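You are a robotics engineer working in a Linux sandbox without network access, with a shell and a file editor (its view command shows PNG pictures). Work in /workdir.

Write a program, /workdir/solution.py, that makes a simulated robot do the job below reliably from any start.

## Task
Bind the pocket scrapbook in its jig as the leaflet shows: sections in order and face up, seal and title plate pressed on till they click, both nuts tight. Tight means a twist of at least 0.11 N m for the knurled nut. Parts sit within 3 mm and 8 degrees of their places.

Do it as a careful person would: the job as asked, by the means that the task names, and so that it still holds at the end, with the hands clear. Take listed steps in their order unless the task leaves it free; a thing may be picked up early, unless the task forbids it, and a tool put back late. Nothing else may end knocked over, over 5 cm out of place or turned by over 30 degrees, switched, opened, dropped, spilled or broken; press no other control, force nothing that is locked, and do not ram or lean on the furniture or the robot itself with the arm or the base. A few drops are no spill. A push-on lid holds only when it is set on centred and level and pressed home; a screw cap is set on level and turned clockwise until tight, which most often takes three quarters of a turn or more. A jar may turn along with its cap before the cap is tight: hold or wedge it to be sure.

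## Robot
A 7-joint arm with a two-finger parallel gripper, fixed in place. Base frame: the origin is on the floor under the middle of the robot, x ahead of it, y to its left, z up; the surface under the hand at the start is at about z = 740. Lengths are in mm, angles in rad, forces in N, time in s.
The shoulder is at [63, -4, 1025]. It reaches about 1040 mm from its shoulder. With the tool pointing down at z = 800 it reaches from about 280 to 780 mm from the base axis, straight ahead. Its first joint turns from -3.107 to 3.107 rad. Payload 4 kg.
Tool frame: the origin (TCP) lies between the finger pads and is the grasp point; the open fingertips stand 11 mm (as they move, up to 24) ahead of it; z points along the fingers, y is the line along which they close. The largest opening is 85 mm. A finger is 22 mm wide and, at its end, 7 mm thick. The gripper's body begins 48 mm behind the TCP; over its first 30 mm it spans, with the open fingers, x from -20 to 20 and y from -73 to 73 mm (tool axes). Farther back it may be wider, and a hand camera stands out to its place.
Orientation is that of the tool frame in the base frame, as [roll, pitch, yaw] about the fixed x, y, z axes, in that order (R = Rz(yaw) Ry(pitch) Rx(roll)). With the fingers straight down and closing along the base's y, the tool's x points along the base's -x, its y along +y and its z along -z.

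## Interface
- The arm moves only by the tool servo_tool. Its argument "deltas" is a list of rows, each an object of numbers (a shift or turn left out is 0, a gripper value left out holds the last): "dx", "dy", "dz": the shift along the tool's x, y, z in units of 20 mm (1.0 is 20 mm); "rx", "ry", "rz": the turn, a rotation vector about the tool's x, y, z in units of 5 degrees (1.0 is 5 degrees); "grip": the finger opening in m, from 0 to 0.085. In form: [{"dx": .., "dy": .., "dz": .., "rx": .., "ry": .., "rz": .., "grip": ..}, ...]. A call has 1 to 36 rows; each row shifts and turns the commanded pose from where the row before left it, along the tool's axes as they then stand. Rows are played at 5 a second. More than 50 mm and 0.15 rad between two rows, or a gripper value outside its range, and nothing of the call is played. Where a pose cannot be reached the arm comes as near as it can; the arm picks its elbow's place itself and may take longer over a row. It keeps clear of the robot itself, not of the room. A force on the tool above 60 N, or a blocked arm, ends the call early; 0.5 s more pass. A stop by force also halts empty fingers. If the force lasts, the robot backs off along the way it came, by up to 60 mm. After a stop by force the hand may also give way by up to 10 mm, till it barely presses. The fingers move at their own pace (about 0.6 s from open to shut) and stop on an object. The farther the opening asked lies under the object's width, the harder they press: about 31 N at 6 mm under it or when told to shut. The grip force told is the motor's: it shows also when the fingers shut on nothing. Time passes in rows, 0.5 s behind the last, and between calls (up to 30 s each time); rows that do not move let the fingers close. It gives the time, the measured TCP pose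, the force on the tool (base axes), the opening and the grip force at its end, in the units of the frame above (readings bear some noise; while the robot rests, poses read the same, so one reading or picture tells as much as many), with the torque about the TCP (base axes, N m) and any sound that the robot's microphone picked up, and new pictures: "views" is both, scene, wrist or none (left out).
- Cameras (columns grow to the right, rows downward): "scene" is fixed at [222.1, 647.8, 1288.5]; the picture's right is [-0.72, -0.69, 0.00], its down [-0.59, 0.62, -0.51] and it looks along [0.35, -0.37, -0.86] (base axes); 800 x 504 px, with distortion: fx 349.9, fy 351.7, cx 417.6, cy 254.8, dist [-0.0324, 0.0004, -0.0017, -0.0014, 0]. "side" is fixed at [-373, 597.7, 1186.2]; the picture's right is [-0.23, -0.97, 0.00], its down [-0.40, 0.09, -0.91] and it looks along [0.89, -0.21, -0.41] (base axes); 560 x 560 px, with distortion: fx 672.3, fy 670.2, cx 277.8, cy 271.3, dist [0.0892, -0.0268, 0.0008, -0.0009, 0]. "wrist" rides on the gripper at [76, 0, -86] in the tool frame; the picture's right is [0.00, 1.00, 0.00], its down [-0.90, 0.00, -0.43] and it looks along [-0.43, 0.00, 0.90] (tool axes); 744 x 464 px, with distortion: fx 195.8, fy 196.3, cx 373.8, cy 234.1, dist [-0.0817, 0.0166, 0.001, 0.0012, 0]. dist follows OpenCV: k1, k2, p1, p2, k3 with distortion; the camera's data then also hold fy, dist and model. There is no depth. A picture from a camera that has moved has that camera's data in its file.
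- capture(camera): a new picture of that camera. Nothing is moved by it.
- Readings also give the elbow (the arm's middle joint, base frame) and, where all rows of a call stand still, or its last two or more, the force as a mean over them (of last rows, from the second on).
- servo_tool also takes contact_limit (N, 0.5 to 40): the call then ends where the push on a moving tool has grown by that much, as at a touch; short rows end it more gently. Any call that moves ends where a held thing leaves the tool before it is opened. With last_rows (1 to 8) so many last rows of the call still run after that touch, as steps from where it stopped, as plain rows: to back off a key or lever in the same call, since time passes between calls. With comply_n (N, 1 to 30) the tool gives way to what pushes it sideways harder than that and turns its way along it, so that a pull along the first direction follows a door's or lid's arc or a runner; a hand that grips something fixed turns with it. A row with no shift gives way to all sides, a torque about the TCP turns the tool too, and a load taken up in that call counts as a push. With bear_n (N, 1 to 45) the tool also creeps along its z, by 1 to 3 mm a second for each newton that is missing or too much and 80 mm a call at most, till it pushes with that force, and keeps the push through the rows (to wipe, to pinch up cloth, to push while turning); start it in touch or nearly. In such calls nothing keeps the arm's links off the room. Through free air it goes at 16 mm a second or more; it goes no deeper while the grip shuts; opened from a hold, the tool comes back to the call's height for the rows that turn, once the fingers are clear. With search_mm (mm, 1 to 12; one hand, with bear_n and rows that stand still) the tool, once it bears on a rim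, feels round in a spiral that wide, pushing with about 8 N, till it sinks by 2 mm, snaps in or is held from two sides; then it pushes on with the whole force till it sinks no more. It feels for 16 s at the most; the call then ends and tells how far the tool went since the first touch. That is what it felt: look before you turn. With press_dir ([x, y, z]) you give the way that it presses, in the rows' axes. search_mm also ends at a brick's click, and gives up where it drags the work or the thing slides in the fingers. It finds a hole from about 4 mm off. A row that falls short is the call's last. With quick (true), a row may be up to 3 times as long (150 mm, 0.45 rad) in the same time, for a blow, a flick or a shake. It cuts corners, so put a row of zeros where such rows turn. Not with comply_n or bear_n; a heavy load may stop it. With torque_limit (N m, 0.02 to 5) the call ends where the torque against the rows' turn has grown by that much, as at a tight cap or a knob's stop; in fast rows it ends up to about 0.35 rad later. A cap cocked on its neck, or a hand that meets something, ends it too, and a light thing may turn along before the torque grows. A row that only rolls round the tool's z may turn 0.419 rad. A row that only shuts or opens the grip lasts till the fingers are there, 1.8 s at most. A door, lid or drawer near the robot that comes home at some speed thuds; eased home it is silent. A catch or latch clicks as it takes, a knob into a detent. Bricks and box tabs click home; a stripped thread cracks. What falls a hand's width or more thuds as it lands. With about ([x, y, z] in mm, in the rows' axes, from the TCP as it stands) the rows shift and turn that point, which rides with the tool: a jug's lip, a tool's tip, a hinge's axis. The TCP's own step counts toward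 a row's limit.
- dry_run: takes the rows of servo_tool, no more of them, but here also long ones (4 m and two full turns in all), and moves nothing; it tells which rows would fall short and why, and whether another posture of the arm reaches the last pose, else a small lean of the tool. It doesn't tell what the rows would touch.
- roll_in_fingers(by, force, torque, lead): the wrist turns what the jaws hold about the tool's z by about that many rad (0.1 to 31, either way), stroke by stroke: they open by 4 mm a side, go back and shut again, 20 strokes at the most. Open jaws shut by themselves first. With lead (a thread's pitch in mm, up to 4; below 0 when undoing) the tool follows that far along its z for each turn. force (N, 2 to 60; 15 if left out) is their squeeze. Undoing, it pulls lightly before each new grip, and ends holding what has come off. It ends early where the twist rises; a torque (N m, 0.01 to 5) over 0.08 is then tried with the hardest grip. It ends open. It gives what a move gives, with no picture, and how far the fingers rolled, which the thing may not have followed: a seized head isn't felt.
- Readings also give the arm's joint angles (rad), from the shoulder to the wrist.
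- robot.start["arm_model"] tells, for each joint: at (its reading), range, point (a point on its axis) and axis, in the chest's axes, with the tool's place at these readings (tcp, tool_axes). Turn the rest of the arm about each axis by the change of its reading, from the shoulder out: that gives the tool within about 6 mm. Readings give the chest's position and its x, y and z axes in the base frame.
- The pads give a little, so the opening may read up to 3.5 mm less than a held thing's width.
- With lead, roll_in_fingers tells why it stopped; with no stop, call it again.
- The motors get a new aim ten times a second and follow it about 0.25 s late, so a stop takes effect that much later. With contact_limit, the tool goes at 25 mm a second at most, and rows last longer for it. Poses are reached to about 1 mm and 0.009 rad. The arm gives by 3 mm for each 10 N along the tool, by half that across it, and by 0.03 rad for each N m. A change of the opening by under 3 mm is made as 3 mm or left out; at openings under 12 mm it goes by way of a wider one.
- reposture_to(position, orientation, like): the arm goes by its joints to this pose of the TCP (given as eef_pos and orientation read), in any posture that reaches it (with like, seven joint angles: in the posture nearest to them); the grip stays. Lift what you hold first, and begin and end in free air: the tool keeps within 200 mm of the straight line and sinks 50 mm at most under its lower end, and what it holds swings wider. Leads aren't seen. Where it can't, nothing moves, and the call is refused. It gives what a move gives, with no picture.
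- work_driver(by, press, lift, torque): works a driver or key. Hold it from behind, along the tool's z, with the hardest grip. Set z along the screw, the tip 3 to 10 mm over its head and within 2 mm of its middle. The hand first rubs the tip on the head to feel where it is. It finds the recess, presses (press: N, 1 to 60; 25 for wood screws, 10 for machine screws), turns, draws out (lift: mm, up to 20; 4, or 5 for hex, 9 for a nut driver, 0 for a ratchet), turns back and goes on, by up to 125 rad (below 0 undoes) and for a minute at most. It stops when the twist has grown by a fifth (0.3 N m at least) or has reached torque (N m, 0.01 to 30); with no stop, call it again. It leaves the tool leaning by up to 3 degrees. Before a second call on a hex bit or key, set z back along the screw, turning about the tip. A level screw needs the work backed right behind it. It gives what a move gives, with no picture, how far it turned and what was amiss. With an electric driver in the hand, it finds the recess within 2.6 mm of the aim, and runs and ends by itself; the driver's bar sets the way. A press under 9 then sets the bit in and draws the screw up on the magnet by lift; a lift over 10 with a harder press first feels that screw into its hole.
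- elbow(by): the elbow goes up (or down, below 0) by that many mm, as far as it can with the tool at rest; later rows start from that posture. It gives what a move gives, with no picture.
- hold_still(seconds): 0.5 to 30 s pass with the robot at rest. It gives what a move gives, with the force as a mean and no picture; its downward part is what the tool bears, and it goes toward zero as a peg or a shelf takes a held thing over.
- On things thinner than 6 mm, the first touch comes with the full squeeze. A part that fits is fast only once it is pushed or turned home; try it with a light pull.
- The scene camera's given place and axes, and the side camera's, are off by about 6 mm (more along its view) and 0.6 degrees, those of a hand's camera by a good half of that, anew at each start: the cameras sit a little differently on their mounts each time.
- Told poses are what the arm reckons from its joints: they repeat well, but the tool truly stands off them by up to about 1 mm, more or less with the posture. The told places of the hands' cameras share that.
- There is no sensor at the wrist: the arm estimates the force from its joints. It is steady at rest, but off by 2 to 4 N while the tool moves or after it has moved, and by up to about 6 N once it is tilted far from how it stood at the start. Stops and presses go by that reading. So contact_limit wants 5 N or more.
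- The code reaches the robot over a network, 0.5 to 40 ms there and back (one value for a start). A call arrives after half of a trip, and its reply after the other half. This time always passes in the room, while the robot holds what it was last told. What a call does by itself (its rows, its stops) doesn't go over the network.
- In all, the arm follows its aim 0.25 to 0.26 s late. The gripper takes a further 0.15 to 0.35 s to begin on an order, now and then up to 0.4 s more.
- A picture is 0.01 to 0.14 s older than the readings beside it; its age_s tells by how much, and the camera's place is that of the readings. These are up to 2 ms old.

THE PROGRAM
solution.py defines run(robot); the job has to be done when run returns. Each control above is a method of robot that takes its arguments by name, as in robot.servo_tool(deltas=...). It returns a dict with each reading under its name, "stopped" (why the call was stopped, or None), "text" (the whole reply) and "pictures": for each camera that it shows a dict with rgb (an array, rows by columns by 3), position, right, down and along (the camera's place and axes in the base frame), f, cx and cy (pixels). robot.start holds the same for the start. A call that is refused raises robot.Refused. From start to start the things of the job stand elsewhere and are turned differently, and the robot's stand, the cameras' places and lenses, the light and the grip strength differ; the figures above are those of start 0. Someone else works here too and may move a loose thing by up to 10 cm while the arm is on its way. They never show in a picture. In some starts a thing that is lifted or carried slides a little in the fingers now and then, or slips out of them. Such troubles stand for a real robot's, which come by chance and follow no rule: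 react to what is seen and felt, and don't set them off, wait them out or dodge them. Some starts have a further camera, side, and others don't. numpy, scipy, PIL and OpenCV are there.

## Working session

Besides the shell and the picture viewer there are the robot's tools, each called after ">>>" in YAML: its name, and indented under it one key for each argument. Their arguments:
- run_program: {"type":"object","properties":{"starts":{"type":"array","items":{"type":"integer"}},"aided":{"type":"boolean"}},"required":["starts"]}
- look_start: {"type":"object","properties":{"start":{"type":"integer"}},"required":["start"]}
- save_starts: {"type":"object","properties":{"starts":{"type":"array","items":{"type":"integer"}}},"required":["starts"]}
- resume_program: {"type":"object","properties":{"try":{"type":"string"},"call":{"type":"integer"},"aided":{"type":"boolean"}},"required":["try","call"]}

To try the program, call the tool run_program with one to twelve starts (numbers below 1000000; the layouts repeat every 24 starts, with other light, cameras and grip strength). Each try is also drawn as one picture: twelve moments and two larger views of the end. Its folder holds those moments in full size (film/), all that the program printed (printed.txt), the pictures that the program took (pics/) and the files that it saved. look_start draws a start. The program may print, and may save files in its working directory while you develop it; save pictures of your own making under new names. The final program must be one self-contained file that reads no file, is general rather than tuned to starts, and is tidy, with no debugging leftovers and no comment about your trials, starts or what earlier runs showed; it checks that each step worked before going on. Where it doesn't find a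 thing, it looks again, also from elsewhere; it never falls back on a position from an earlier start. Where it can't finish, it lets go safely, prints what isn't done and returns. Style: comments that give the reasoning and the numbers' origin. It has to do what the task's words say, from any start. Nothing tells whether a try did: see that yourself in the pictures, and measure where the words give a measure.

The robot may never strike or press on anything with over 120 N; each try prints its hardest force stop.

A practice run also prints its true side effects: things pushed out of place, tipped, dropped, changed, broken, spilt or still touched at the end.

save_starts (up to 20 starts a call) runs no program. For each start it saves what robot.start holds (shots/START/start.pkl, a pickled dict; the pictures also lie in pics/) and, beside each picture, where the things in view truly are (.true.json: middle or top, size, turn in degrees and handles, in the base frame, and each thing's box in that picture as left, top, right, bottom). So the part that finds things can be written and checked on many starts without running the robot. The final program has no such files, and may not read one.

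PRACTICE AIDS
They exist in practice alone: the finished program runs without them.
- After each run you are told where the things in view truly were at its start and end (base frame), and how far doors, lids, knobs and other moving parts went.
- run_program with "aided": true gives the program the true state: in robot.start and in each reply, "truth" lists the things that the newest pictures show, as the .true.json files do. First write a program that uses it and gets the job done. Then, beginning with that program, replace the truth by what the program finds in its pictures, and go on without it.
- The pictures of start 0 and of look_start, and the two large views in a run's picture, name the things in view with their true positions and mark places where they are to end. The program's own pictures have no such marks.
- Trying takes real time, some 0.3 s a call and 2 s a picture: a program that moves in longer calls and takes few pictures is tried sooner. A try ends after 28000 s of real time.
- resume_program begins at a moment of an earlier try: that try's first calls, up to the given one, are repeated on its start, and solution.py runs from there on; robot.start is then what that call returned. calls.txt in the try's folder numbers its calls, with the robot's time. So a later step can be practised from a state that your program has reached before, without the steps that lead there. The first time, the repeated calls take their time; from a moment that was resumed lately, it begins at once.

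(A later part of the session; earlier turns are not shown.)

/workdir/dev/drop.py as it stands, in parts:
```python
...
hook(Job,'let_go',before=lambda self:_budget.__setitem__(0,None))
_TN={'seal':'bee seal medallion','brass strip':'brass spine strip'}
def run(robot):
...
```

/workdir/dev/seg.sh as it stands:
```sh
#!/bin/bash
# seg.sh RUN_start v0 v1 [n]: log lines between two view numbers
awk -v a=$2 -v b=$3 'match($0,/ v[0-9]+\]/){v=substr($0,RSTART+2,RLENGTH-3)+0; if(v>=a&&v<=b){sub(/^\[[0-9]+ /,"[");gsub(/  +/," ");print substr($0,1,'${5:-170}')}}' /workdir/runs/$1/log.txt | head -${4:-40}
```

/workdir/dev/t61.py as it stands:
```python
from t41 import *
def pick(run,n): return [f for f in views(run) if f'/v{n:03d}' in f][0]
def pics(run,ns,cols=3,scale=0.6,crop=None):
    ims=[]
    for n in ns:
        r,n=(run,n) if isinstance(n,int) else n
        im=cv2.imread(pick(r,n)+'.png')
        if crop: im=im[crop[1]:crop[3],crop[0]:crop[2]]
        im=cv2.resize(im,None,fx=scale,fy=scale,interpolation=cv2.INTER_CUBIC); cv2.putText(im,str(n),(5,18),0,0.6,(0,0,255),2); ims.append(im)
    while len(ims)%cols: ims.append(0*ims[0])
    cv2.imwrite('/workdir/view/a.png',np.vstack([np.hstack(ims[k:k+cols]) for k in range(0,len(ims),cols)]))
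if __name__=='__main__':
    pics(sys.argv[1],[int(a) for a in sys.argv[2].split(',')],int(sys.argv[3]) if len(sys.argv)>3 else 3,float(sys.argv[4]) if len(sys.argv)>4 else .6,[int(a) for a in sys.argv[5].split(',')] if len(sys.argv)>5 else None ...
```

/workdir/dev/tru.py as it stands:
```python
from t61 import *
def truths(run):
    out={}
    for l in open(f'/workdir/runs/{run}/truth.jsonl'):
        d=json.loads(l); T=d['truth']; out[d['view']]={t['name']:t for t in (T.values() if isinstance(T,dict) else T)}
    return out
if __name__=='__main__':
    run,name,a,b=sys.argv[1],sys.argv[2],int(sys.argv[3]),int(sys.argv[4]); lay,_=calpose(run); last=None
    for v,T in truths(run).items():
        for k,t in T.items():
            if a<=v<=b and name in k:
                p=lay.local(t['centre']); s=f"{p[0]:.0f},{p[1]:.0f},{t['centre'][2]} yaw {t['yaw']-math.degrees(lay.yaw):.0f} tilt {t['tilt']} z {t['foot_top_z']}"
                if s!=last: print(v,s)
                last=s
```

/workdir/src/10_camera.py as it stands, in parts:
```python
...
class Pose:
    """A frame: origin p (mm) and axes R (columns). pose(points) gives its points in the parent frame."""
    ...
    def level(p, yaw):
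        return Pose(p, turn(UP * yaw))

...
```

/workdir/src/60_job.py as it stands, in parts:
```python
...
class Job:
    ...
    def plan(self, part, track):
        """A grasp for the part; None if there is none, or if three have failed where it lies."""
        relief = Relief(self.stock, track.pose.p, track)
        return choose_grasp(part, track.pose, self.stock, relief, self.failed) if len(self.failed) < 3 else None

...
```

```bash
cd /workdir/dev; python - <<'E'
from t61 import *
pics('031_start126',[357,358,('031_start123',472),('031_start123',473),('031_start127',694),('031_start121',207)],2,1.0)
E
cd ..; bash dev/seg.sh 031_start126 357 360 30 150 | tail -n +9 | head -14;  bash dev/seg.sh 031_start121 189 208 60 170 | grep -v "note " | tail -n +6 | head -40
```

```text
[c1152 v357] roll (-20.0,35.9,842.2 y49.9 t0.4) [0.11, 0.15, 0.21] ['fingers rolled: 3.316', 'strokes: 2', 'stopped: the grip shut on nothing']
[c1152 v357] SETBACK the nut isn't tight
[c1152 v357] recover NoneType (-20.0,35.9,842.2 y49.9 t0.4) 4.4
[c1153 v357] STOP stopped in row 5: the held thing left the tool; the commanded pose is now the measured one (-20.5,35.8,858.9 y50.0 t0.4) [1.2, -1.5,
[c1153 v357] SETBACK stopped in row 5: the held thing left the tool; the commanded pose is now the measured one
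[c1153 v357] recover NoneType (-20.5,35.8,858.9 y50.0 t0.4) 0.0
[c1156 v357] feel nut_is_on False above goal -0.6 side [-0.17 -0.21] F [1.1, 0.0, -0.3]
[c1160 v358] note nut [('(0.2,27.8,809.5 y0.1 t0.0)', 0.74)]
[c1162 v359] note nut [('(0.4,28.4,809.5 y0.1 t0.0)', 0.74), ('(12.6,28.5,809.5 y0.1 t0.0)', 0.52)]
[c1164 v360] locate q 0.36 (0.3,28.6,820.2 y0.1 t0.0) from (0.4,28.4,809.5 y0.1 t0.0)
[c658 v189] roll (-0.4,58.5,841.6 y-6.2 t0.5) [0.13, -0.02, 0.14] ['fingers rolled: 10.001', 'strokes: 5']
[c660 v189] roll (0.1,57.5,841.2 y-39.2 t0.5) [0.28, -0.09, 0.14] ['fingers rolled: 10.001', 'strokes: 5']
[c664 v189] STOP the twist at the wrist rose to the torque asked for (-0.2,57.6,841.9 y31.3 t0.5) [-0.4, -1.3, 0.2] 24.1
[c664 v189] roll (-0.2,57.6,841.9 y31.3 t0.5) [0.34, 0.01, 0.08] ['fingers rolled: 7.854', 'strokes: 5', 'stopped: the twist at the wrist rose to the torque asked for']
[c666 v189] feel touch False above goal 4.6 side [0.38 0.49] F [-2.1, -3.8, 3.3]
[c666 v189] TOUCH 0.6
[c667 v189] == screw_on_nut cpu 180
[c673 v192] elbow -0.36
[c678 v192] elbow -0.39
[c684 v194] locate q 0.9 (341.5,138.9,741.4 y0.1 t0.0) from (340.5,137.7,750.5 y0.1 t0.0)
[c684 v194] DRAG nut (341.5,138.9,741.4 y0.1 t0.0)
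[c687 v194] feel drag True above goal 21.5 side [0.46 1.02] F [-1.3, -0.6, -0.1]
[c688 v194] wiped [ 70.72 -70.71 0. ] (401.9,67.0,763.5 y40.6 t50.5) [-5.5, 1.7, 5.4]
[c689 v194] FORGET nut (341.5,138.9,741.4 y0.1 t0.0)
[c702 v198] locate q 0.93 (362.3,124.8,746.5 y0.1 t0.0) from (361.9,124.3,750.4 y0.1 t0.0)
[c703 v198] grasp nut (362.3,124.8,746.5 y0.1 t0.0) side 45 lean [-0. 45.] roll 6 cover 4.0 open 30 at [6. 5.] doubt 2.4
[c705 v198] feel reach_down True above goal 5.8 side [-0.01 -0.84] F [-0.5, 0.2, 0.1]
[c706 v198] reach_down True (362.3,124.8,746.4 y0.1 t0.0) over goal 0.2
[c707 v198] grip 6 16.0 [-1.3, 0.5, 0.3]
[c708 v199] hold MOVED [-1.07 -1.07 -0.11] [-0.03 -0.06 0.02] seen [-2.38 -0.32 -0.12] sup 0.98 0.69 op 16.0
[c713 v199] feel put_down True above goal 9.5 side [2.59 0.33] F [-0.4, 0.9, 1.2]
[c715 v199] SET ASIDE at (121.0,30.6,753.5 y3.5 t0.0)
[c720 v201] locate q 0.78 (123.5,31.1,755.7 y3.5 t0.0) from (123.3,31.0,753.5 y3.5 t0.0)
[c721 v201] grasp nut (123.5,31.1,755.7 y3.5 t0.0) side 45 lean [0. 0.] roll 3 cover 9.0 open 30 at [0. 0.] doubt 2.4
[c724 v201] reach_down True (123.5,31.1,755.7 y3.5 t0.0) over goal -0.6
[c725 v201] grip 6 15.6 [-0.1, -0.1, -2.7]
[c726 v202] hold [0.31 0.31 0.74] [ 0.15 -0.02 -0.12] seen [-0.56 0.61 0.78] sup 0.95 0.89 op 15.6
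[c729 v203] book (18.5,23.8,758.8 y-0.0 t0.0)
[c731 v204] hold [0.31 0.31 0.74] [ 0.15 -0.02 -0.12] seen [-0.56 0.61 0.78] sup 0.88 0.85 op 15.6
[c733 v204] offer (0, 0, 0) (-0.7,-11.5,848.9 y45.0 t0.1) goal (-0.8,-11.4,836.1 y45.1 t0.1)
[c734 v204] feel set_nut False above goal -0.4 side [0.59 0.28] F [0.2, -1.9, -0.5]
[c737 v205] book (18.1,23.6,758.9 y-0.0 t0.0)
[c739 v206] hold [0.31 0.31 0.74] [ 0.15 -0.02 -0.12] seen [-0.56 0.61 0.78] sup 0.89 0.9 op 15.6
[c744 v206] offer (0, 0, 0) (-1.2,-11.8,848.9 y45.2 t0.1) goal (-1.2,-11.6,836.1 y45.1 t0.1)
[c745 v206] feel set_nut False above goal 0.1 side [0.52 0.05] F [0.1, -0.8, 0.4]
[c748 v207] hold [0.31 0.31 0.74] [ 0.15 -0.02 -0.12] seen [-0.56 0.61 0.78] sup 0.88 0.88 op 15.6
[c751 v207] offer (1.1, 0, 0) (0.2,-11.5,848.9 y44.8 t0.1) goal (-0.1,-11.6,836.1 y45.1 t0.1)
[c752 v207] feel set_nut False above goal 0.2 side [0.22 0.45] F [-3.0, -0.9, -2.0]
[c755 v208] hold [0.31 0.31 0.74] [ 0.15 -0.02 -0.12] seen [-0.56 0.61 0.78] sup 0.92 0.92 op 15.6
[c756 v208] offer (-1.1, 0, 0) (-2.4,-11.9,849.4 y45.3 t0.0) goal (-2.3,-11.6,836.1 y45.1 t0.1)
```

View /workdir/view/a.png

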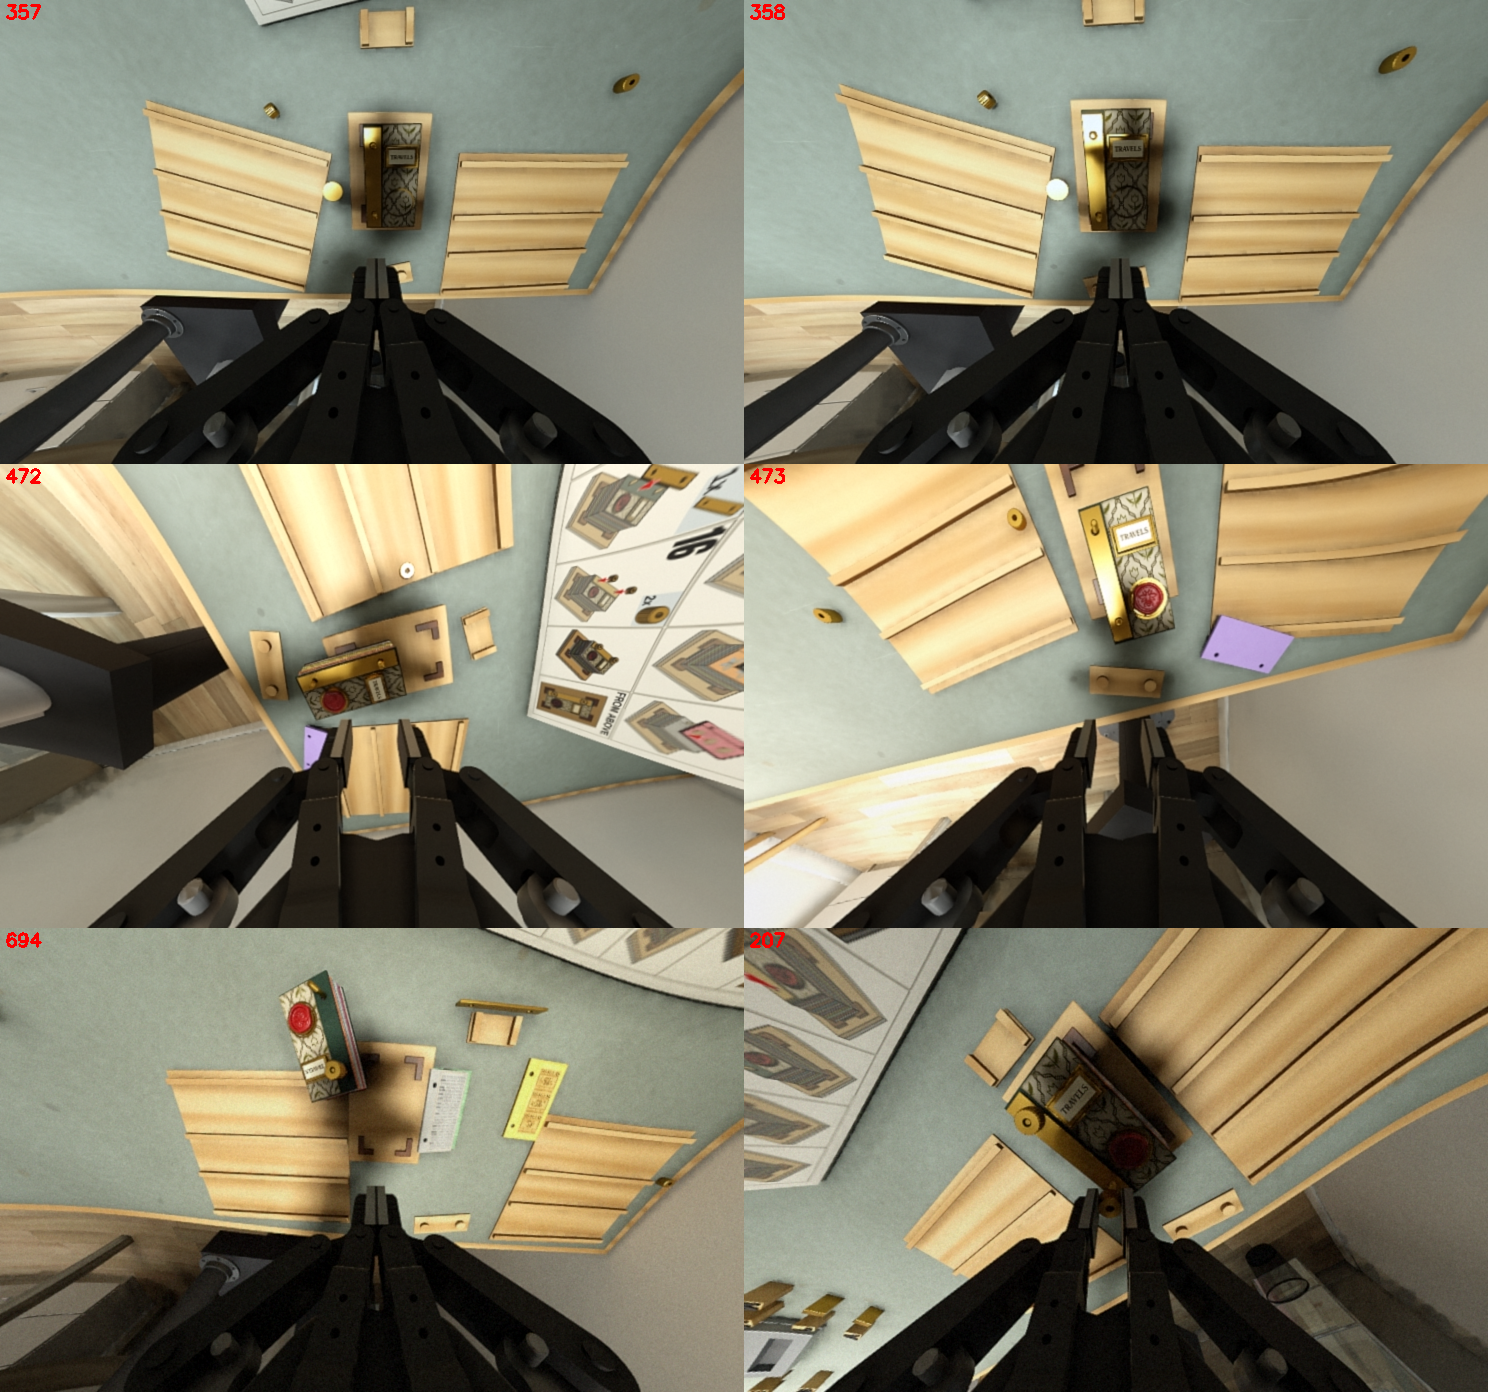

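```bash
cd /workdir; bash dev/seg.sh 031_start121 208 230 60 190 | cut -c1-190 | head -24; echo; bash dev/seg.sh 031_start121 183 188 60 230 | grep -E "feel|bear|roll|offer"; grep -h "feel set_nut" runs/024_*/log.txt | cut -c1-80 | head -20; echo; bash dev/seg.sh 031_start123 345 362 60 150 | grep -v "note " | head -30
```

```text
[c755 v208] hold [0.31 0.31 0.74] [ 0.15 -0.02 -0.12] seen [-0.56 0.61 0.78] sup 0.92 0.92 op 15.6
[c756 v208] offer (-1.1, 0, 0) (-2.4,-11.9,849.4 y45.3 t0.0) goal (-2.3,-11.6,836.1 y45.1 t0.1)
[c757 v208] feel set_nut True above goal 9.2 side [ 0.42 -0.15] F [-0.4, 0.1, 0.4]
[c758 v208] STOP stopped in row 4: it sank and bears again, or is held from two sides; the commanded pose is now the measured o (-1.0,-10.8,837.2 y45.2 t0.8) [2.2, -1.0, -2.3] 14.8
[c758 v208] bear 8 (-1.0,-10.8,837.2 y45.2 t0.8) [2.2, -1.0, -2.3] False ['time_s: 1320.1', 'eef_pos: [423.8, 459.9, 837.2]', 'orientation: [3.128, 0.0, 0.787]']
[c762 v208] roll (-0.3,-11.2,841.9 y12.0 t0.8) [0.22, 0.27, 0.08] ['fingers rolled: 10.001', 'strokes: 5']
[c766 v208] roll (-0.8,-12.0,843.6 y-21.5 t0.5) [0.31, -0.34, 0.21] ['fingers rolled: 10.001', 'strokes: 5']
[c769 v208] roll (-0.2,-13.0,842.3 y-54.8 t0.6) [0.02, -0.29, 0.09] ['fingers rolled: 10.001', 'strokes: 5']
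[c772 v208] roll (0.1,-12.1,843.0 y-87.5 t0.8) [0.06, -0.42, 0.07] ['fingers rolled: 10.001', 'strokes: 4']
[c775 v208] roll (0.4,-13.4,842.3 y-120.3 t0.3) [0.06, -0.35, 0.16] ['fingers rolled: 10.001', 'strokes: 4']
[c777 v208] roll (0.5,-11.9,842.7 y26.1 t0.5) [0.37, -0.26, 0.4] ['fingers rolled: 10.001', 'strokes: 5']
[c781 v208] roll (-0.0,-11.1,842.4 y-7.1 t0.6) [0.26, -0.39, 0.15] ['fingers rolled: 10.001', 'strokes: 5']
[c781 v208] SETBACK the nut isn't tight
[c781 v208] recover NoneType (-0.0,-11.1,842.4 y-7.1 t0.6) 24.1
[c784 v208] feel nut_is_on False above goal -0.3 side [-0.18 -0.12] F [-1.3, -0.5, -1.3]
[c786 v208] NUT IS ON
[c789 v208] roll (-0.8,-11.4,842.4 y-40.2 t0.1) [0.3, 0.01, 0.13] ['fingers rolled: 10.001', 'strokes: 5']
[c791 v208] roll (-0.6,-10.1,842.7 y-73.4 t0.5) [0.19, -0.19, 0.04] ['fingers rolled: 10.001', 'strokes: 5']
[c795 v208] roll (-0.9,-11.5,843.1 y-106.8 t0.8) [0.29, -0.31, 0.36] ['fingers rolled: 10.001', 'strokes: 4']
[c799 v208] roll (0.4,-12.1,843.0 y40.3 t0.3) [0.36, -0.12, 0.2] ['fingers rolled: 10.001', 'strokes: 5']
[c802 v208] roll (-0.9,-12.3,842.2 y7.2 t0.5) [0.0, -0.19, 0.1] ['fingers rolled: 10.001', 'strokes: 5']
[c806 v208] roll (-0.9,-12.2,841.9 y-25.9 t0.6) [0.82, 0.12, 0.27] ['fingers rolled: 10.001', 'strokes: 5']
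[c808 v208] roll (0.1,-12.9,842.4 y-59.1 t0.4) [0.42, -0.23, 0.01] ['fingers rolled: 10.001', 'strokes: 5']
[c808 v208] SETBACK the nut isn't tight

[c627 v183] feel touch True above goal 3.4 side [-0.06 -0.2 ] F [-1.7, -2.3, 0.0]
[c628 v183] bear 10 (3.3,24.0,834.1 y90.8 t0.2) [-4.0, -5.6, 11.1] False
[c636 v186] grasp nut (-114.0,149.8,750.5 y0.1 t0.0) side 0 lean [0. 0.] roll -68 cover 9.0 open 30 at [0. 0.] doubt 4.7
[c638 v186] feel reach_down True above goal 4.6 side [0.03 0.53] F [0.2, -0.7, -0.8]
[851 c587 v205]   feel set_nut True above goal 6.1 side [-0.45  0.09] F [0.5, -0
[1254 c729 v259]   feel set_nut True above goal 2.1 side [0.21 0.25] F [1.0, -0.
[728 c522 v170]   feel set_nut True above goal 8.1 side [0.37 0.29] F [-2.2, 1.7

[c1338 v345] locate q 0.61 (-73.9,-42.3,753.5 y134.9 t0.0) from (-73.5,-41.9,761.5 y134.9 t0.0)
[c1339 v345] grasp nut (-73.9,-42.3,753.5 y134.9 t0.0) side 255 lean [0. 0.] roll -55 cover 9.0 open 30 at [0. 0.] doubt 7.3
[c1342 v345] feel reach_down True above goal 5.7 side [ 0.29 -0.19] F [-1.2, -1.3, 1.0]
[c1343 v345] reach_down True (-73.9,-42.3,754.3 y134.9 t0.0) over goal -0.1
[c1344 v345] grip 6 15.2 [-0.8, -1.3, 0.2]
[c1345 v346] hold MOVED [ 0.16 -0.17 -2.56] [-0.08 0.12 -0.32] seen [ 0.16 -0.17 -2.56] sup 0.33 0.58 op 15.2
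[c1349 v347] book (-0.3,0.6,757.8 y0.8 t0.0)
[c1351 v348] hold MOVED [-0.02 -0.18 -0.73] [-0.08 0.12 -0.32] seen [-0.02 -0.18 -0.73] sup 0.25 0.44 op 14.7
[c1352 v348] offer (0, 0, 0) (-19.7,35.3,850.0 y76.1 t0.3) goal (-19.8,35.2,833.1 y76.1 t0.1)
[c1353 v348] feel set_nut False above goal 1.9 side [-0.29 -0.49] F [-2.6, -1.0, 4.3]
[c1356 v349] book (-0.2,-0.2,757.9 y0.5 t0.0)
[c1358 v350] hold [-0.02 -0.18 -0.73] [-0.08 0.12 -0.32] seen [-0.02 -0.18 -0.73] sup 0.46 0.48 op 14.7
[c1359 v350] offer (0, 0, 0) (-19.4,34.2,849.9 y75.7 t0.3) goal (-19.5,34.5,833.1 y75.9 t0.1)
[c1360 v350] feel set_nut False above goal 2.0 side [-0.01 0.02] F [-3.0, 0.7, 3.8]
[c1363 v351] SETBACK the nut sits askew in the fingers
[c1363 v351] recover NoneType (-18.5,34.7,852.4 y75.7 t0.3) 14.7
[c1365 v351] elbow 0.42
[c1368 v351] feel put_down True above goal 6.4 side [0.18 0.11] F [-1.1, -2.5, 1.4]
[c1370 v351] SET ASIDE at (-123.0,103.0,753.5 y48.2 t0.0)
[c1370 v351] elbow 0.48
[c1376 v353] locate q 0.82 (-123.8,104.0,753.5 y48.2 t0.0) from (-123.8,104.0,753.5 y48.2 t0.0)
[c1377 v353] grasp nut (-123.8,104.0,753.5 y48.2 t0.0) side 45 lean [0. 0.] roll 3 cover 9.0 open 30 at [0. 0.] doubt 2.9
[c1379 v353] feel reach_down True above goal 5.6 side [-0.11 0.68] F [-1.4, 0.4, 3.0]
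[c1380 v353] reach_down True (-123.8,104.0,754.2 y48.2 t0.0) over goal 0.1
[c1381 v353] grip 6 15.7 [-0.9, -0.6, 1.8]
[c1382 v354] hold [0.06 0.06 0.38] [-0.14 0.11 0.29] seen [-0.87 -0.36 0.52] sup 0.9 0.87 op 15.7
[c1385 v355] bookfit WEAK 1 (0.3,0.9,758.3 y1.1 t0.0) 0.64 0.74
[c1385 v355] bookfit WEAK 1 (0.3,0.9,758.3 y1.1 t0.0) 0.64 0.74
[c1385 v355] book (0.3,0.9,758.3 y1.1 t0.0)
[c1387 v356] hold [0.06 0.06 0.38] [-0.14 0.11 0.29] seen [-0.87 -0.36 0.52] sup 0.91 0.91 op 15.7
```

```bash
cd /workdir/dev; python tru.py 031_start123 'strip' 285 340 | head -20; cd ..; bash dev/seg.sh 031_start123 291 336 200 130 | grep -v "note " | grep -E "SETBACK|grasp|locate|hold|ASIDE|on_book" | head -30; cd dev; python - <<'E'
from t61 import *
from tru import truths
ims=[]
for run,ns in (('031_start123',(292,293,303,304,310,311,334)),):
    T=truths(run)
    for n in ns:
        v=lv(pick(run,n),None); t=T.get(n,{}).get('brass spine strip')
        if not t: continue
        p=Pose.level(t['centre'],math.radians(t['yaw']))
        rgb,seen,_=v.plan(p,(16,58),0.25); im=rgb[::-1,:,::-1].clip(0,255).astype(np.uint8).copy(); cv2.putText(im,f"{n} t{t['tilt']}",(2,14),0,0.5,(0,0,255),1); ims.append(im)
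cv2.imwrite('/workdir/view/a.png',np.hstack(ims))
E
```

```text
285 -1,118,752.0 yaw 100 tilt 0 z [751.0, 754.0]
294 -1,118,752.0 yaw 101 tilt 0 z [751.0, 754.0]
295 -61,-66,741.0 yaw 6 tilt 180 z [740.0, 743.0]
298 -61,-66,742.0 yaw 6 tilt 180 z [740.0, 743.0]
299 -201,-43,752.0 yaw 6 tilt 180 z [751.0, 754.0]
301 -201,-43,753.0 yaw 6 tilt 180 z [751.0, 754.0]
302 -47,-55,827.0 yaw -0 tilt 180 z [825.0, 829.0]
303 -19,1,829.0 yaw 1 tilt 180 z [827.0, 830.0]
304 -20,2,835.0 yaw 1 tilt 180 z [833.0, 836.0]
305 -46,-54,827.0 yaw 1 tilt 180 z [826.0, 829.0]
306 -19,1,829.0 yaw 1 tilt 180 z [827.0, 830.0]
307 -19,1,834.0 yaw 1 tilt 180 z [832.0, 836.0]
308 -18,2,829.0 yaw 1 tilt 180 z [827.0, 831.0]
309 -18,2,835.0 yaw 1 tilt 180 z [833.0, 836.0]
310 -20,2,829.0 yaw 1 tilt 180 z [827.0, 830.0]
311 -20,1,835.0 yaw 1 tilt 180 z [833.0, 836.0]
312 -19,3,828.0 yaw 1 tilt 180 z [827.0, 830.0]
313 -19,3,835.0 yaw 1 tilt 180 z [833.0, 836.0]
314 -19,1,832.0 yaw 1 tilt 177 z [828.0, 836.0]
315 -19,1,836.0 yaw 1 tilt 177 z [832.0, 840.0]
[c1069 v292] SETBACK the arm can't get there
[c1075 v292] SETBACK the arm can't get there
[c1081 v292] SETBACK the arm can't get there
[c1087 v292] SETBACK the arm can't get there
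[c1092 v292] SETBACK the arm can't get there
[c1098 v292] SETBACK the arm can't get there
[c1104 v292] SETBACK the arm can't get there
[c1110 v292] SETBACK the arm can't get there
[c1115 v292] SETBACK the arm can't get there
[c1121 v292] SETBACK the arm can't get there
[c1123 v292] SETBACK the arm can't get there
[c1125 v292] SETBACK the arm can't get there
[c1130 v292] SETBACK the arm can't get there
[c1132 v292] SETBACK the arm can't get there
[c1134 v292] SETBACK the arm can't get there
[c1136 v292] SETBACK the arm can't get there
[c1141 v292] SETBACK the arm can't get there
[c1143 v292] SETBACK the arm can't get there
[c1145 v292] SETBACK the arm can't get there
[c1147 v292] SETBACK the arm can't get there
[c1152 v292] SETBACK the arm can't get there
[c1154 v292] SETBACK the arm can't get there
[c1161 v294] locate q 0.93 (-1.6,118.0,753.9 y-79.5 t0.0) from (-1.7,118.0,753.8 y-79.5 t0.3)
[c1162 v294] grasp brass strip (-1.6,118.0,753.9 y-79.5 t0.0) side 90 lean [0. 0.] roll -70 cover 6.0 open 25 at [0. 0.] doubt 1.0
[c1166 v295] hold [-0.43 0.35 -0.4 ] [ 0.26 -0.16 0.2 ] sup 0.94 0.95 op 16.0
[c1171 v295] SETBACK the held thing left the tool (injected)
[c1178 v298] locate q 0.87 (-60.8,-65.1,743.0 y6.3 t0.0) from (-60.7,-65.2,741.9 y6.2 t0.1)
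[c1180 v298] grasp brass strip (-60.8,-65.1,743.0 y6.3 t0.0) side 90 lean [0. 0.] roll 14 cover 2.5 open 25 at [ -0. -40.] doubt 0
[c1185 v299] hold [-0.35 -0.69 -0.36] [-0.75 -0.06 -0.07] sup 0.91 0.91 op 16.0
[c1190 v299] SET ASIDE at (-201.1,-43.1,754.0 y5.1 t0.0)
```

View /workdir/view/a.png

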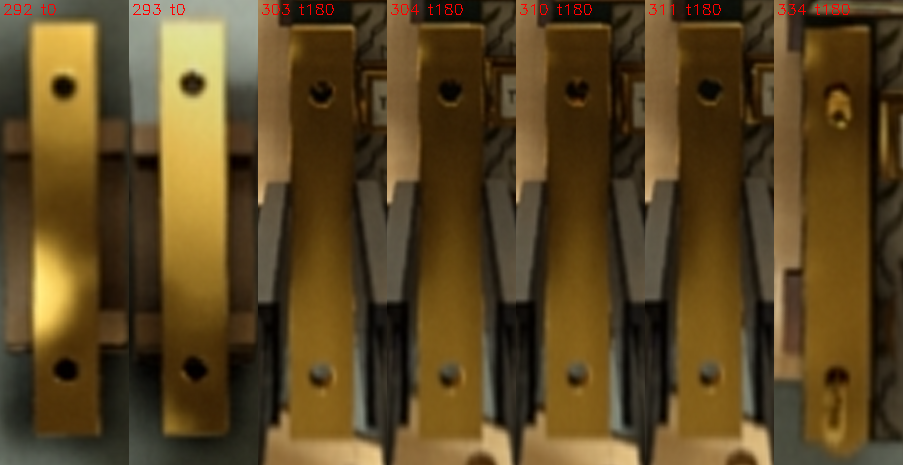

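```bash
cd /workdir; bash dev/seg.sh 031_start123 288 293 200 150 | head -32; grep -c "can't get" runs/031_*/log.txt; sed -n '1060,1072p' runs/031_start123/calls.txt | cut -c1-200
```

```text
[c1046 v288] hold [-0.2 0. -0.2] [-0.03 -0. -0.06] seen [-0.5 0.27 -0.1 ] sup 0.58 0.54 op 28.0
[c1049 v289] book (-0.2,0.8,757.9 y0.4 t0.0)
[c1051 v290] hold [-0.2 0. -0.2] [-0.03 -0. -0.06] seen [-0.5 0.27 -0.1 ] sup 0.51 0.51 op 27.5
[c1052 v290] offer (0, 0, 0) (9.5,-23.2,833.9 y-179.5 t0.1) goal (9.7,-23.1,828.2 y-179.5 t0.0)
[c1053 v290] feel press_on False above goal 3.0 side [ 0.36 -0.03] F [-3.3, -1.2, 5.3]
[c1055 v290] elbow 0.36
[c1058 v291] elbow 0.58
[c1061 v291] feel touch True above goal 4.5 side [-0.38 -0.16] F [-1.3, -0.5, 2.6]
[c1061 v291] TOUCH 0.5
[c1062 v291] bear 12 (10.0,-23.0,834.2 y90.4 t0.1) [-2.6, 2.2, 10.9] False
[c1063 v291] HEARD ['heard: snap'] [-5.2, 6.5, 24.2]
[c1063 v291] bear 24 (9.6,-23.2,833.9 y90.4 t0.1) [-5.2, 6.5, 24.2] True
[c1064 v291] == thread brass strip cpu 624
[c1064 v291] elbow 0.49
[c1067 v292] note brass strip [('(-1.9,117.9,753.5 y-79.5 t0.1)', 0.95)]
[c1067 v292] elbow 0.57
[c1069 v292] SETBACK the arm can't get there
[c1069 v292] recover NoneType (-13.5,73.5,889.4 y59.5 t0.1) 24.8
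[c1070 v292] elbow 1.5
[c1075 v292] SETBACK the arm can't get there
[c1075 v292] recover NoneType (-14.6,74.0,901.0 y59.5 t0.1) 24.8
[c1076 v292] elbow 1.6
[c1081 v292] SETBACK the arm can't get there
[c1081 v292] recover NoneType (-15.0,72.7,907.0 y60.0 t0.1) 24.8
[c1082 v292] elbow 1.6
[c1087 v292] SETBACK the arm can't get there
[c1087 v292] elbow 1.6
[c1092 v292] SETBACK the arm can't get there
[c1092 v292] recover NoneType (-18.2,72.4,913.8 y60.3 t0.2) 24.8
[c1093 v292] elbow 1.59
[c1098 v292] SETBACK the arm can't get there
[c1098 v292] recover NoneType (-20.3,71.6,922.5 y60.7 t0.2) 24.8
runs/031_start120/log.txt:0
runs/031_start121/log.txt:0
runs/031_start122/log.txt:22
runs/031_start123/log.txt:22
runs/031_start124/log.txt:0
runs/031_start125/log.txt:0
runs/031_start126/log.txt:1
runs/031_start127/log.txt:0
1060 1965.3 s servo_tool
1061 1968.2 s servo_tool
1062 1969.5 s servo_tool
1063 1970.8 s servo_tool
1064 1971.7 s servo_tool
1065 1972.9 s elbow
1066 1974.7 s servo_tool
1067 1974.7 s capture
1068 1978.8 s elbow
1069 1981.7 s servo_tool
1070 1982.6 s servo_tool
1071 1983.4 s elbow
1072 1984.2 s elbow
```

```bash
cd /workdir; bash dev/seg.sh 031_start125 53 80 200 140 | grep -v "note " | head -44; cd dev; python tru.py 031_start125 'marbled' 53 75 | head; python tru.py 031_start125 'jig' 0 220;  python tru.py 031_start125 'road map' 44 80; python t61.py 031_start125 52,62,63,64 2 1
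```

```text
[c154 v53] on_book [ 0.09 -1.25 -0.02] [-0.66 -0.06 -0.01] sup 0.86 q 0.79
[c154 v53] == thread marbled section cpu 53
[c158 v55] locate q 0.7 (-359.8,-59.8,755.6 y2.3 t0.0) from (-360.0,-59.4,755.2 y2.8 t2.8)
[c159 v55] grasp marbled section (-359.8,-59.8,755.6 y2.3 t0.0) side 90 lean [0. 0.] roll 0 cover 8.9 open 68 at [0. 0.] doubt 5.7
[c162 v55] grip 44 54.1 [0.5, -0.4, -0.2]
[c163 v56] hold [ 0.78 -0.19 -0.42] [-0.58 0.1 -0.1 ] sup 0.86 0.86 op 54.1
[c166 v56] DROPPED marbled section book top 7 in ['offer', 'approach', 'carry']
[c167 v56] STOP the held thing left the tool (injected) (-237.7,-80.1,790.6 y91.9 t0.2) [0.7, 0.5, -0.3] 63.7
[c167 v56] SETBACK the held thing left the tool (injected)
[c167 v56] recover NoneType (-237.7,-80.1,790.6 y91.9 t0.2) 63.7
[c169 v56] TRUTH (-275.5,-74.4,758.0 y1.6 t0.0) tilt 0 [755.0, 760.0]
[c170 v57] FORGET marbled section (-48.8,-163.6,754.1 y-93.2 t1.5)
[c176 v60] locate q 0.69 (-275.3,-74.7,760.3 y1.9 t1.8) from (-275.4,-74.8,760.6 y1.9 t3.6)
[c177 v60] grasp marbled section (-275.3,-74.7,760.3 y1.9 t1.8) side 90 lean [0. 0.] roll 13 cover 4.0 open 68 at [0. 0.] doubt 7.5
[c180 v60] reach_down True (-275.3,-74.7,760.3 y1.9 t1.8) over goal -7.2
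[c181 v60] grip 44 54.4 [3.8, -0.5, 1.6]
[c182 v61] hold [0.38 0.14 6.67] [-0.35 0.15 0.15] sup 0.77 0.78 op 54.4
[c185 v62] book (-0.5,-0.2,758.3 y-0.2 t0.0)
[c187 v63] hold [0.38 0.14 6.67] [-0.35 0.15 0.15] sup 0.8 0.82 op 54.4
[c189 v63] feel slide_on True above goal 9.6 side [-0.13 -0.24] F [1.8, -1.7, 1.4]
[c191 v64] hold [0.38 0.14 6.67] [-0.35 0.15 0.15] sup 0.8 0.84 op 54.4
[c193 v65] book (-0.5,-0.1,758.2 y-0.1 t0.0)
[c195 v66] hold [0.38 0.14 6.67] [-0.35 0.15 0.15] sup 0.77 0.82 op 54.4
[c197 v66] feel slide_on True above goal 9.8 side [-0.13 -0.23] F [0.4, -0.4, 1.5]
[c199 v67] hold [0.38 0.14 6.67] [-0.35 0.15 0.15] sup 0.81 0.87 op 54.4
[c201 v68] hold [0.38 0.14 6.67] [-0.35 0.15 0.15] sup 0.77 0.83 op 54.4
[c202 v68] offer (1.1, 0, 0) (0.1,-0.2,839.1 y90.1 t0.4) goal (0.2,-0.3,779.7 y89.7 t0.4)
[c203 v68] feel slide_on True above goal 9.8 side [-0.03 0.02] F [1.4, -1.0, 0.3]
[c205 v69] hold [0.38 0.14 6.67] [-0.35 0.15 0.15] sup 0.81 0.87 op 54.4
[c207 v70] hold [0.38 0.14 6.67] [-0.35 0.15 0.15] sup 0.77 0.81 op 54.4
[c208 v70] offer (-1.1, 0, 0) (-2.2,-0.5,839.1 y89.6 t0.2) goal (-2.0,-0.3,779.7 y89.7 t0.4)
[c209 v70] feel slide_on True above goal 9.7 side [ 0.27 -0.19] F [2.7, -2.1, -0.2]
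[c211 v71] hold [0.38 0.14 6.67] [-0.35 0.15 0.15] sup 0.83 0.88 op 54.1
[c213 v72] hold [0.38 0.14 6.67] [-0.35 0.15 0.15] sup 0.82 0.85 op 54.1
[c219 v72] offer (0, 1.1, 0) (-1.0,1.2,839.0 y89.6 t0.5) goal (-0.9,0.8,779.7 y89.7 t0.4)
[c220 v72] feel slide_on True above goal 9.8 side [0.01 0.47] F [0.3, -2.4, -1.7]
[c222 v73] hold [0.38 0.14 6.67] [-0.35 0.15 0.15] sup 0.86 0.9 op 54.1
[c224 v74] hold [0.38 0.14 6.67] [-0.35 0.15 0.15] sup 0.78 0.8 op 54.1
[c225 v74] offer (0, -1.1, 0) (-0.6,-1.6,839.0 y89.6 t0.5) goal (-0.9,-1.4,779.7 y89.7 t0.4)
[c226 v74] feel slide_on True above goal 9.7 side [ 0.32 -0.23] F [2.9, -0.5, 0.4]
[c228 v75] hold [0.38 0.14 6.67] [-0.35 0.15 0.15] sup 0.81 0.86 op 54.1
[c228 v75] SETBACK the marbled section doesn't go onto the posts
[c228 v75] recover NoneType (-0.3,-1.6,851.3 y89.7 t0.4) 54.1
[c232 v75] feel put_down True above goal 9.2 side [ 0.09 -0.77] F [2.5, -1.3, 0.0]
53 -360,-60,753.0 yaw 3 tilt 0 z [751.0, 755.0]
55 -360,-60,753.0 yaw 3 tilt 0 z [751.0, 756.0]
56 -276,-74,758.0 yaw 2 tilt 0 z [755.0, 760.0]
60 -275,-74,758.0 yaw 2 tilt 0 z [756.0, 760.0]
61 69,-20,778.0 yaw -0 tilt 1 z [775.0, 782.0]
62 -0,0,829.0 yaw -0 tilt 2 z [826.0, 833.0]
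63 -0,-1,839.0 yaw -0 tilt 2 z [836.0, 842.0]
64 70,-21,780.0 yaw -0 tilt 1 z [777.0, 783.0]
65 -0,0,830.0 yaw -0 tilt 2 z [826.0, 833.0]
66 -0,0,839.0 yaw -0 tilt 2 z [836.0, 843.0]
0 -0,0,751.0 yaw -0 tilt 0 z [740.0, 763.0]
44 221,17,753.0 yaw -7 tilt 0 z [751.0, 755.0]
47 221,17,753.0 yaw -7 tilt 0 z [751.0, 756.0]
48 69,-21,776.0 yaw -0 tilt 0 z [773.0, 778.0]
49 -0,0,829.0 yaw -0 tilt 0 z [826.0, 831.0]
50 -1,0,817.0 yaw -0 tilt 0 z [814.0, 819.0]
51 -0,-1,763.0 yaw -0 tilt 0 z [761.0, 765.0]
72 -0,0,763.0 yaw -0 tilt 0 z [761.0, 765.0]
```

View /workdir/view/a.png

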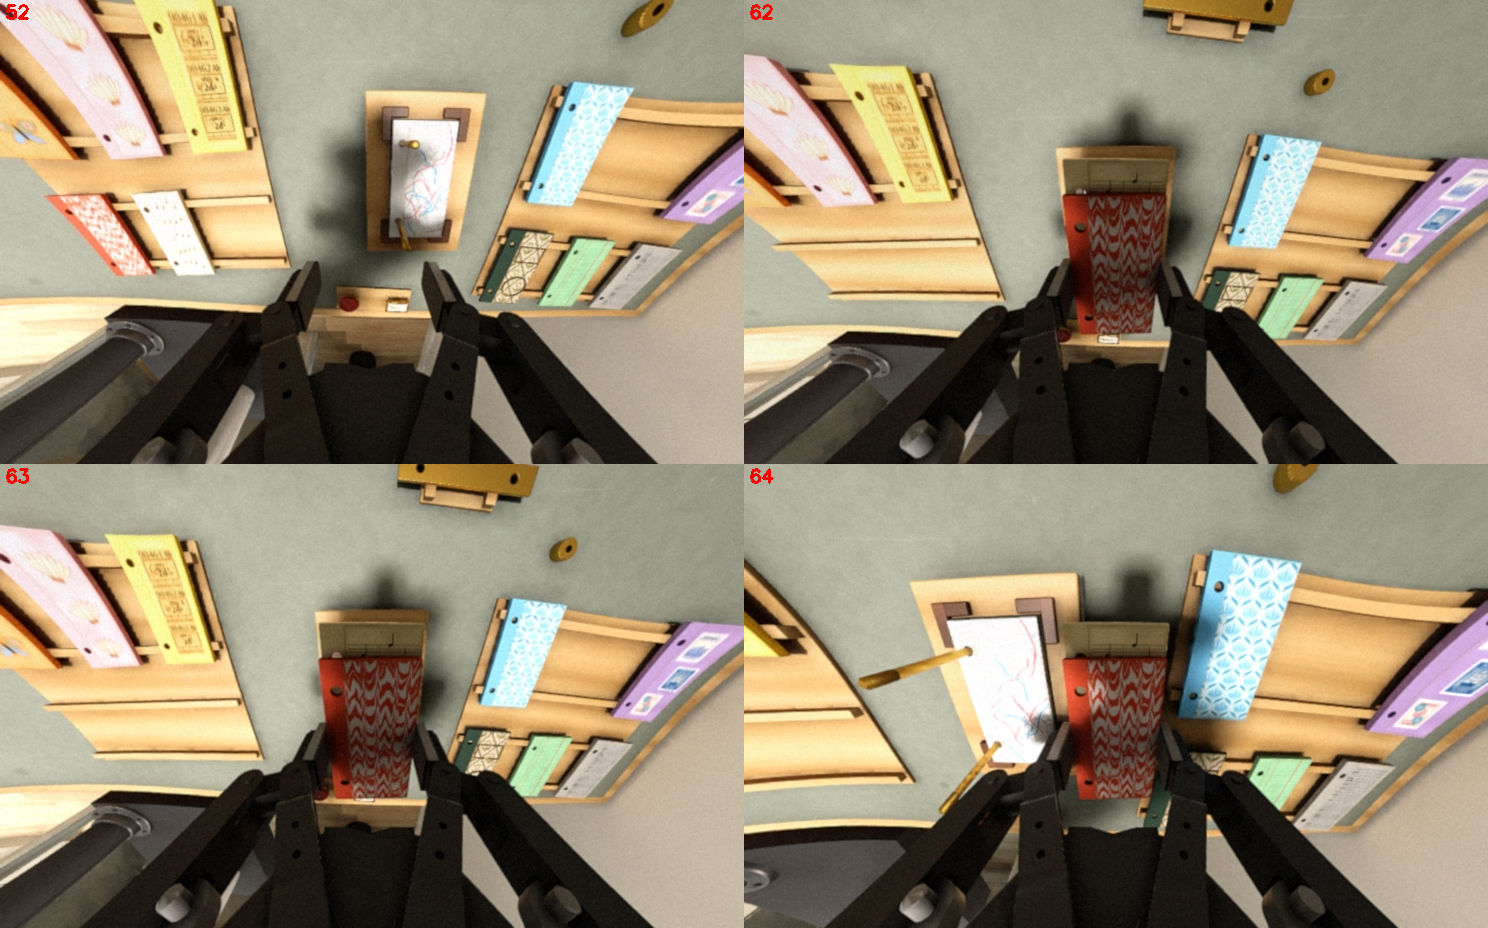

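```bash
cd /workdir; python dev/tru.py 031_start123 'front cover' 336 472 2>/dev/null || (cd dev; python tru.py 031_start123 'front cover' 336 472) | head; bash dev/seg.sh 031_start123 356 400 200 150 | grep -v -E "note |FORGET|elbow" | head -40
```

```text
336 0,0,803.0 yaw 1 tilt 0 z [800.0, 805.0]
350 0,0,805.0 yaw 1 tilt 3 z [800.0, 810.0]
359 0,0,805.0 yaw -0 tilt 3 z [800.0, 810.0]
360 67,-201,822.0 yaw 12 tilt 6 z [813.0, 830.0]
361 7,-63,894.0 yaw 14 tilt 8 z [884.0, 903.0]
362 -1,-48,807.0 yaw -1 tilt 5 z [800.0, 814.0]
442 -1,-47,807.0 yaw -1 tilt 5 z [800.0, 814.0]
451 -1,-46,807.0 yaw -0 tilt 5 z [800.0, 814.0]
457 -1,-45,807.0 yaw -0 tilt 5 z [800.0, 814.0]
[c1387 v356] hold [0.06 0.06 0.38] [-0.14 0.11 0.29] seen [-0.87 -0.36 0.52] sup 0.91 0.91 op 15.7
[c1388 v356] offer (0, 0, 0) (-19.4,35.2,849.3 y75.7 t0.1) goal (-19.4,35.4,832.0 y75.8 t0.2)
[c1389 v356] feel set_nut False above goal -0.3 side [-0.06 -0.04] F [-2.0, -1.0, 2.2]
[c1392 v357] bookfit WEAK 1 (0.1,0.9,758.3 y1.0 t0.0) 0.63 0.72
[c1392 v357] bookfit WEAK 1 (0.1,0.9,758.3 y1.0 t0.0) 0.63 0.72
[c1392 v357] book (0.1,0.9,758.3 y1.0 t0.0)
[c1394 v358] hold [0.06 0.06 0.38] [-0.14 0.11 0.29] seen [-0.87 -0.36 0.52] sup 0.87 0.86 op 15.7
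[c1396 v358] offer (0, 0, 0) (-19.7,35.5,849.7 y75.8 t0.3) goal (-19.6,35.4,832.0 y75.7 t0.2)
[c1397 v358] feel set_nut False above goal -0.8 side [-0.52 0.14] F [-1.4, -2.4, 0.0]
[c1400 v359] hold [0.06 0.06 0.38] [-0.14 0.11 0.29] seen [-0.87 -0.36 0.52] sup 0.84 0.84 op 15.7
[c1401 v359] offer (1.1, 0, 0) (-18.4,35.6,849.5 y75.8 t0.3) goal (-18.5,35.4,832.0 y75.7 t0.2)
[c1402 v359] feel set_nut False above goal -0.1 side [-0.06 0.13] F [0.0, -0.5, 0.3]
[c1405 v360] hold [0.06 0.06 0.38] [-0.14 0.11 0.29] seen [-0.87 -0.36 0.52] sup 0.88 0.89 op 15.7
[c1407 v360] offer (-1.1, 0, 0) (-20.6,35.5,850.1 y75.3 t0.1) goal (-20.7,35.4,832.0 y75.7 t0.2)
[c1408 v360] feel set_nut True above goal 11.7 side [-0.09 -0.06] F [-1.8, -0.6, 1.7]
[c1409 v360] STOP stopped in row 4: it sank and bears again, or is held from two sides; the commanded pose is now the measured o (-18.8,30.8,845.2 y75
[c1409 v360] bear 8 (-18.8,30.8,845.2 y75.7 t0.1) [-1.3, -1.3, 2.8] False ['time_s: 2462.2', 'eef_pos: [420.8, -500.0, 845.2]', 'orientation: [-3.142,
[c1412 v360] STOP the grip shut on nothing (-18.3,30.6,835.2 y85.8 t0.3) [-0.8, -0.6, 0.8] 4.5
[c1412 v360] roll (-18.3,30.6,835.2 y85.8 t0.3) [0.09, -0.11, -0.06] ['fingers rolled: 2.967', 'strokes: 2', 'stopped: the grip shut on nothing']
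[c1412 v360] SETBACK the nut isn't tight
[c1412 v360] recover NoneType (-18.3,30.6,835.2 y85.8 t0.3) 4.5
[c1427 v367] locate q 0.46 (0.3,-22.3,813.2 y134.9 t0.0) from (0.3,-22.5,805.1 y134.9 t0.0)
[c1441 v374] locate q 0.52 (0.3,-22.2,812.9 y134.9 t0.0) from (0.3,-22.5,805.1 y134.9 t0.0)
[c1441 v374] DRAG nut (0.3,-22.2,812.9 y134.9 t0.0)
[c1441 v374] SETBACK found no way to take the nut
[c1441 v374] STAND UP
[c1455 v381] locate q 0.45 (-19.2,-0.4,802.6 y-90.2 t0.0) from (-19.2,-0.1,810.0 y-90.7 t0.0)
[c1465 v386] locate q 0.75 (-104.7,25.8,761.8 y51.6 t0.0) from (-104.7,25.9,766.4 y50.4 t0.0)
[c1465 v386] DRAG tipped nut (-104.7,25.8,761.8 y51.6 t0.0)
[c1467 v386] feel drag True above goal 8.6 side [-0.16 0.73] F [-1.8, -1.1, 1.3]
[c1468 v386] wiped [ 2.92 -24.83 0. ] (-88.2,46.1,783.6 y88.8 t0.3) [-1.6, -2.0, 4.7]
[c1473 v388] locate q 0.68 (-22.7,-0.4,808.2 y-1.6 t0.0) from (-22.5,-0.4,810.1 y-1.0 t0.0)
[c1473 v388] DRAG tipped nut (-22.7,-0.4,808.2 y-1.6 t0.0)
[c1477 v390] locate q 0.34 (-23.2,0.3,823.5 y5.2 t0.0) from (-23.2,-0.3,808.2 y3.1 t0.0)
[c1477 v390] SETBACK found no way to take the tipped nut
[c1477 v390] recover NoneType (22.1,-50.6,892.4 y90.0 t0.1) 0.0
[c1482 v392] locate q 0.64 (0.6,-22.2,810.7 y134.9 t0.0) from (0.8,-22.2,812.9 y134.9 t0.0)
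[c1482 v392] DRAG nut (0.6,-22.2,810.7 y134.9 t0.0)
[c1495 v398] locate q 0.55 (-20.5,-10.2,808.6 y134.9 t0.0) from (-21.6,-8.8,810.7 y134.9 t0.0)
[c1495 v398] DRAG nut (-20.5,-10.2,808.6 y134.9 t0.0)
```

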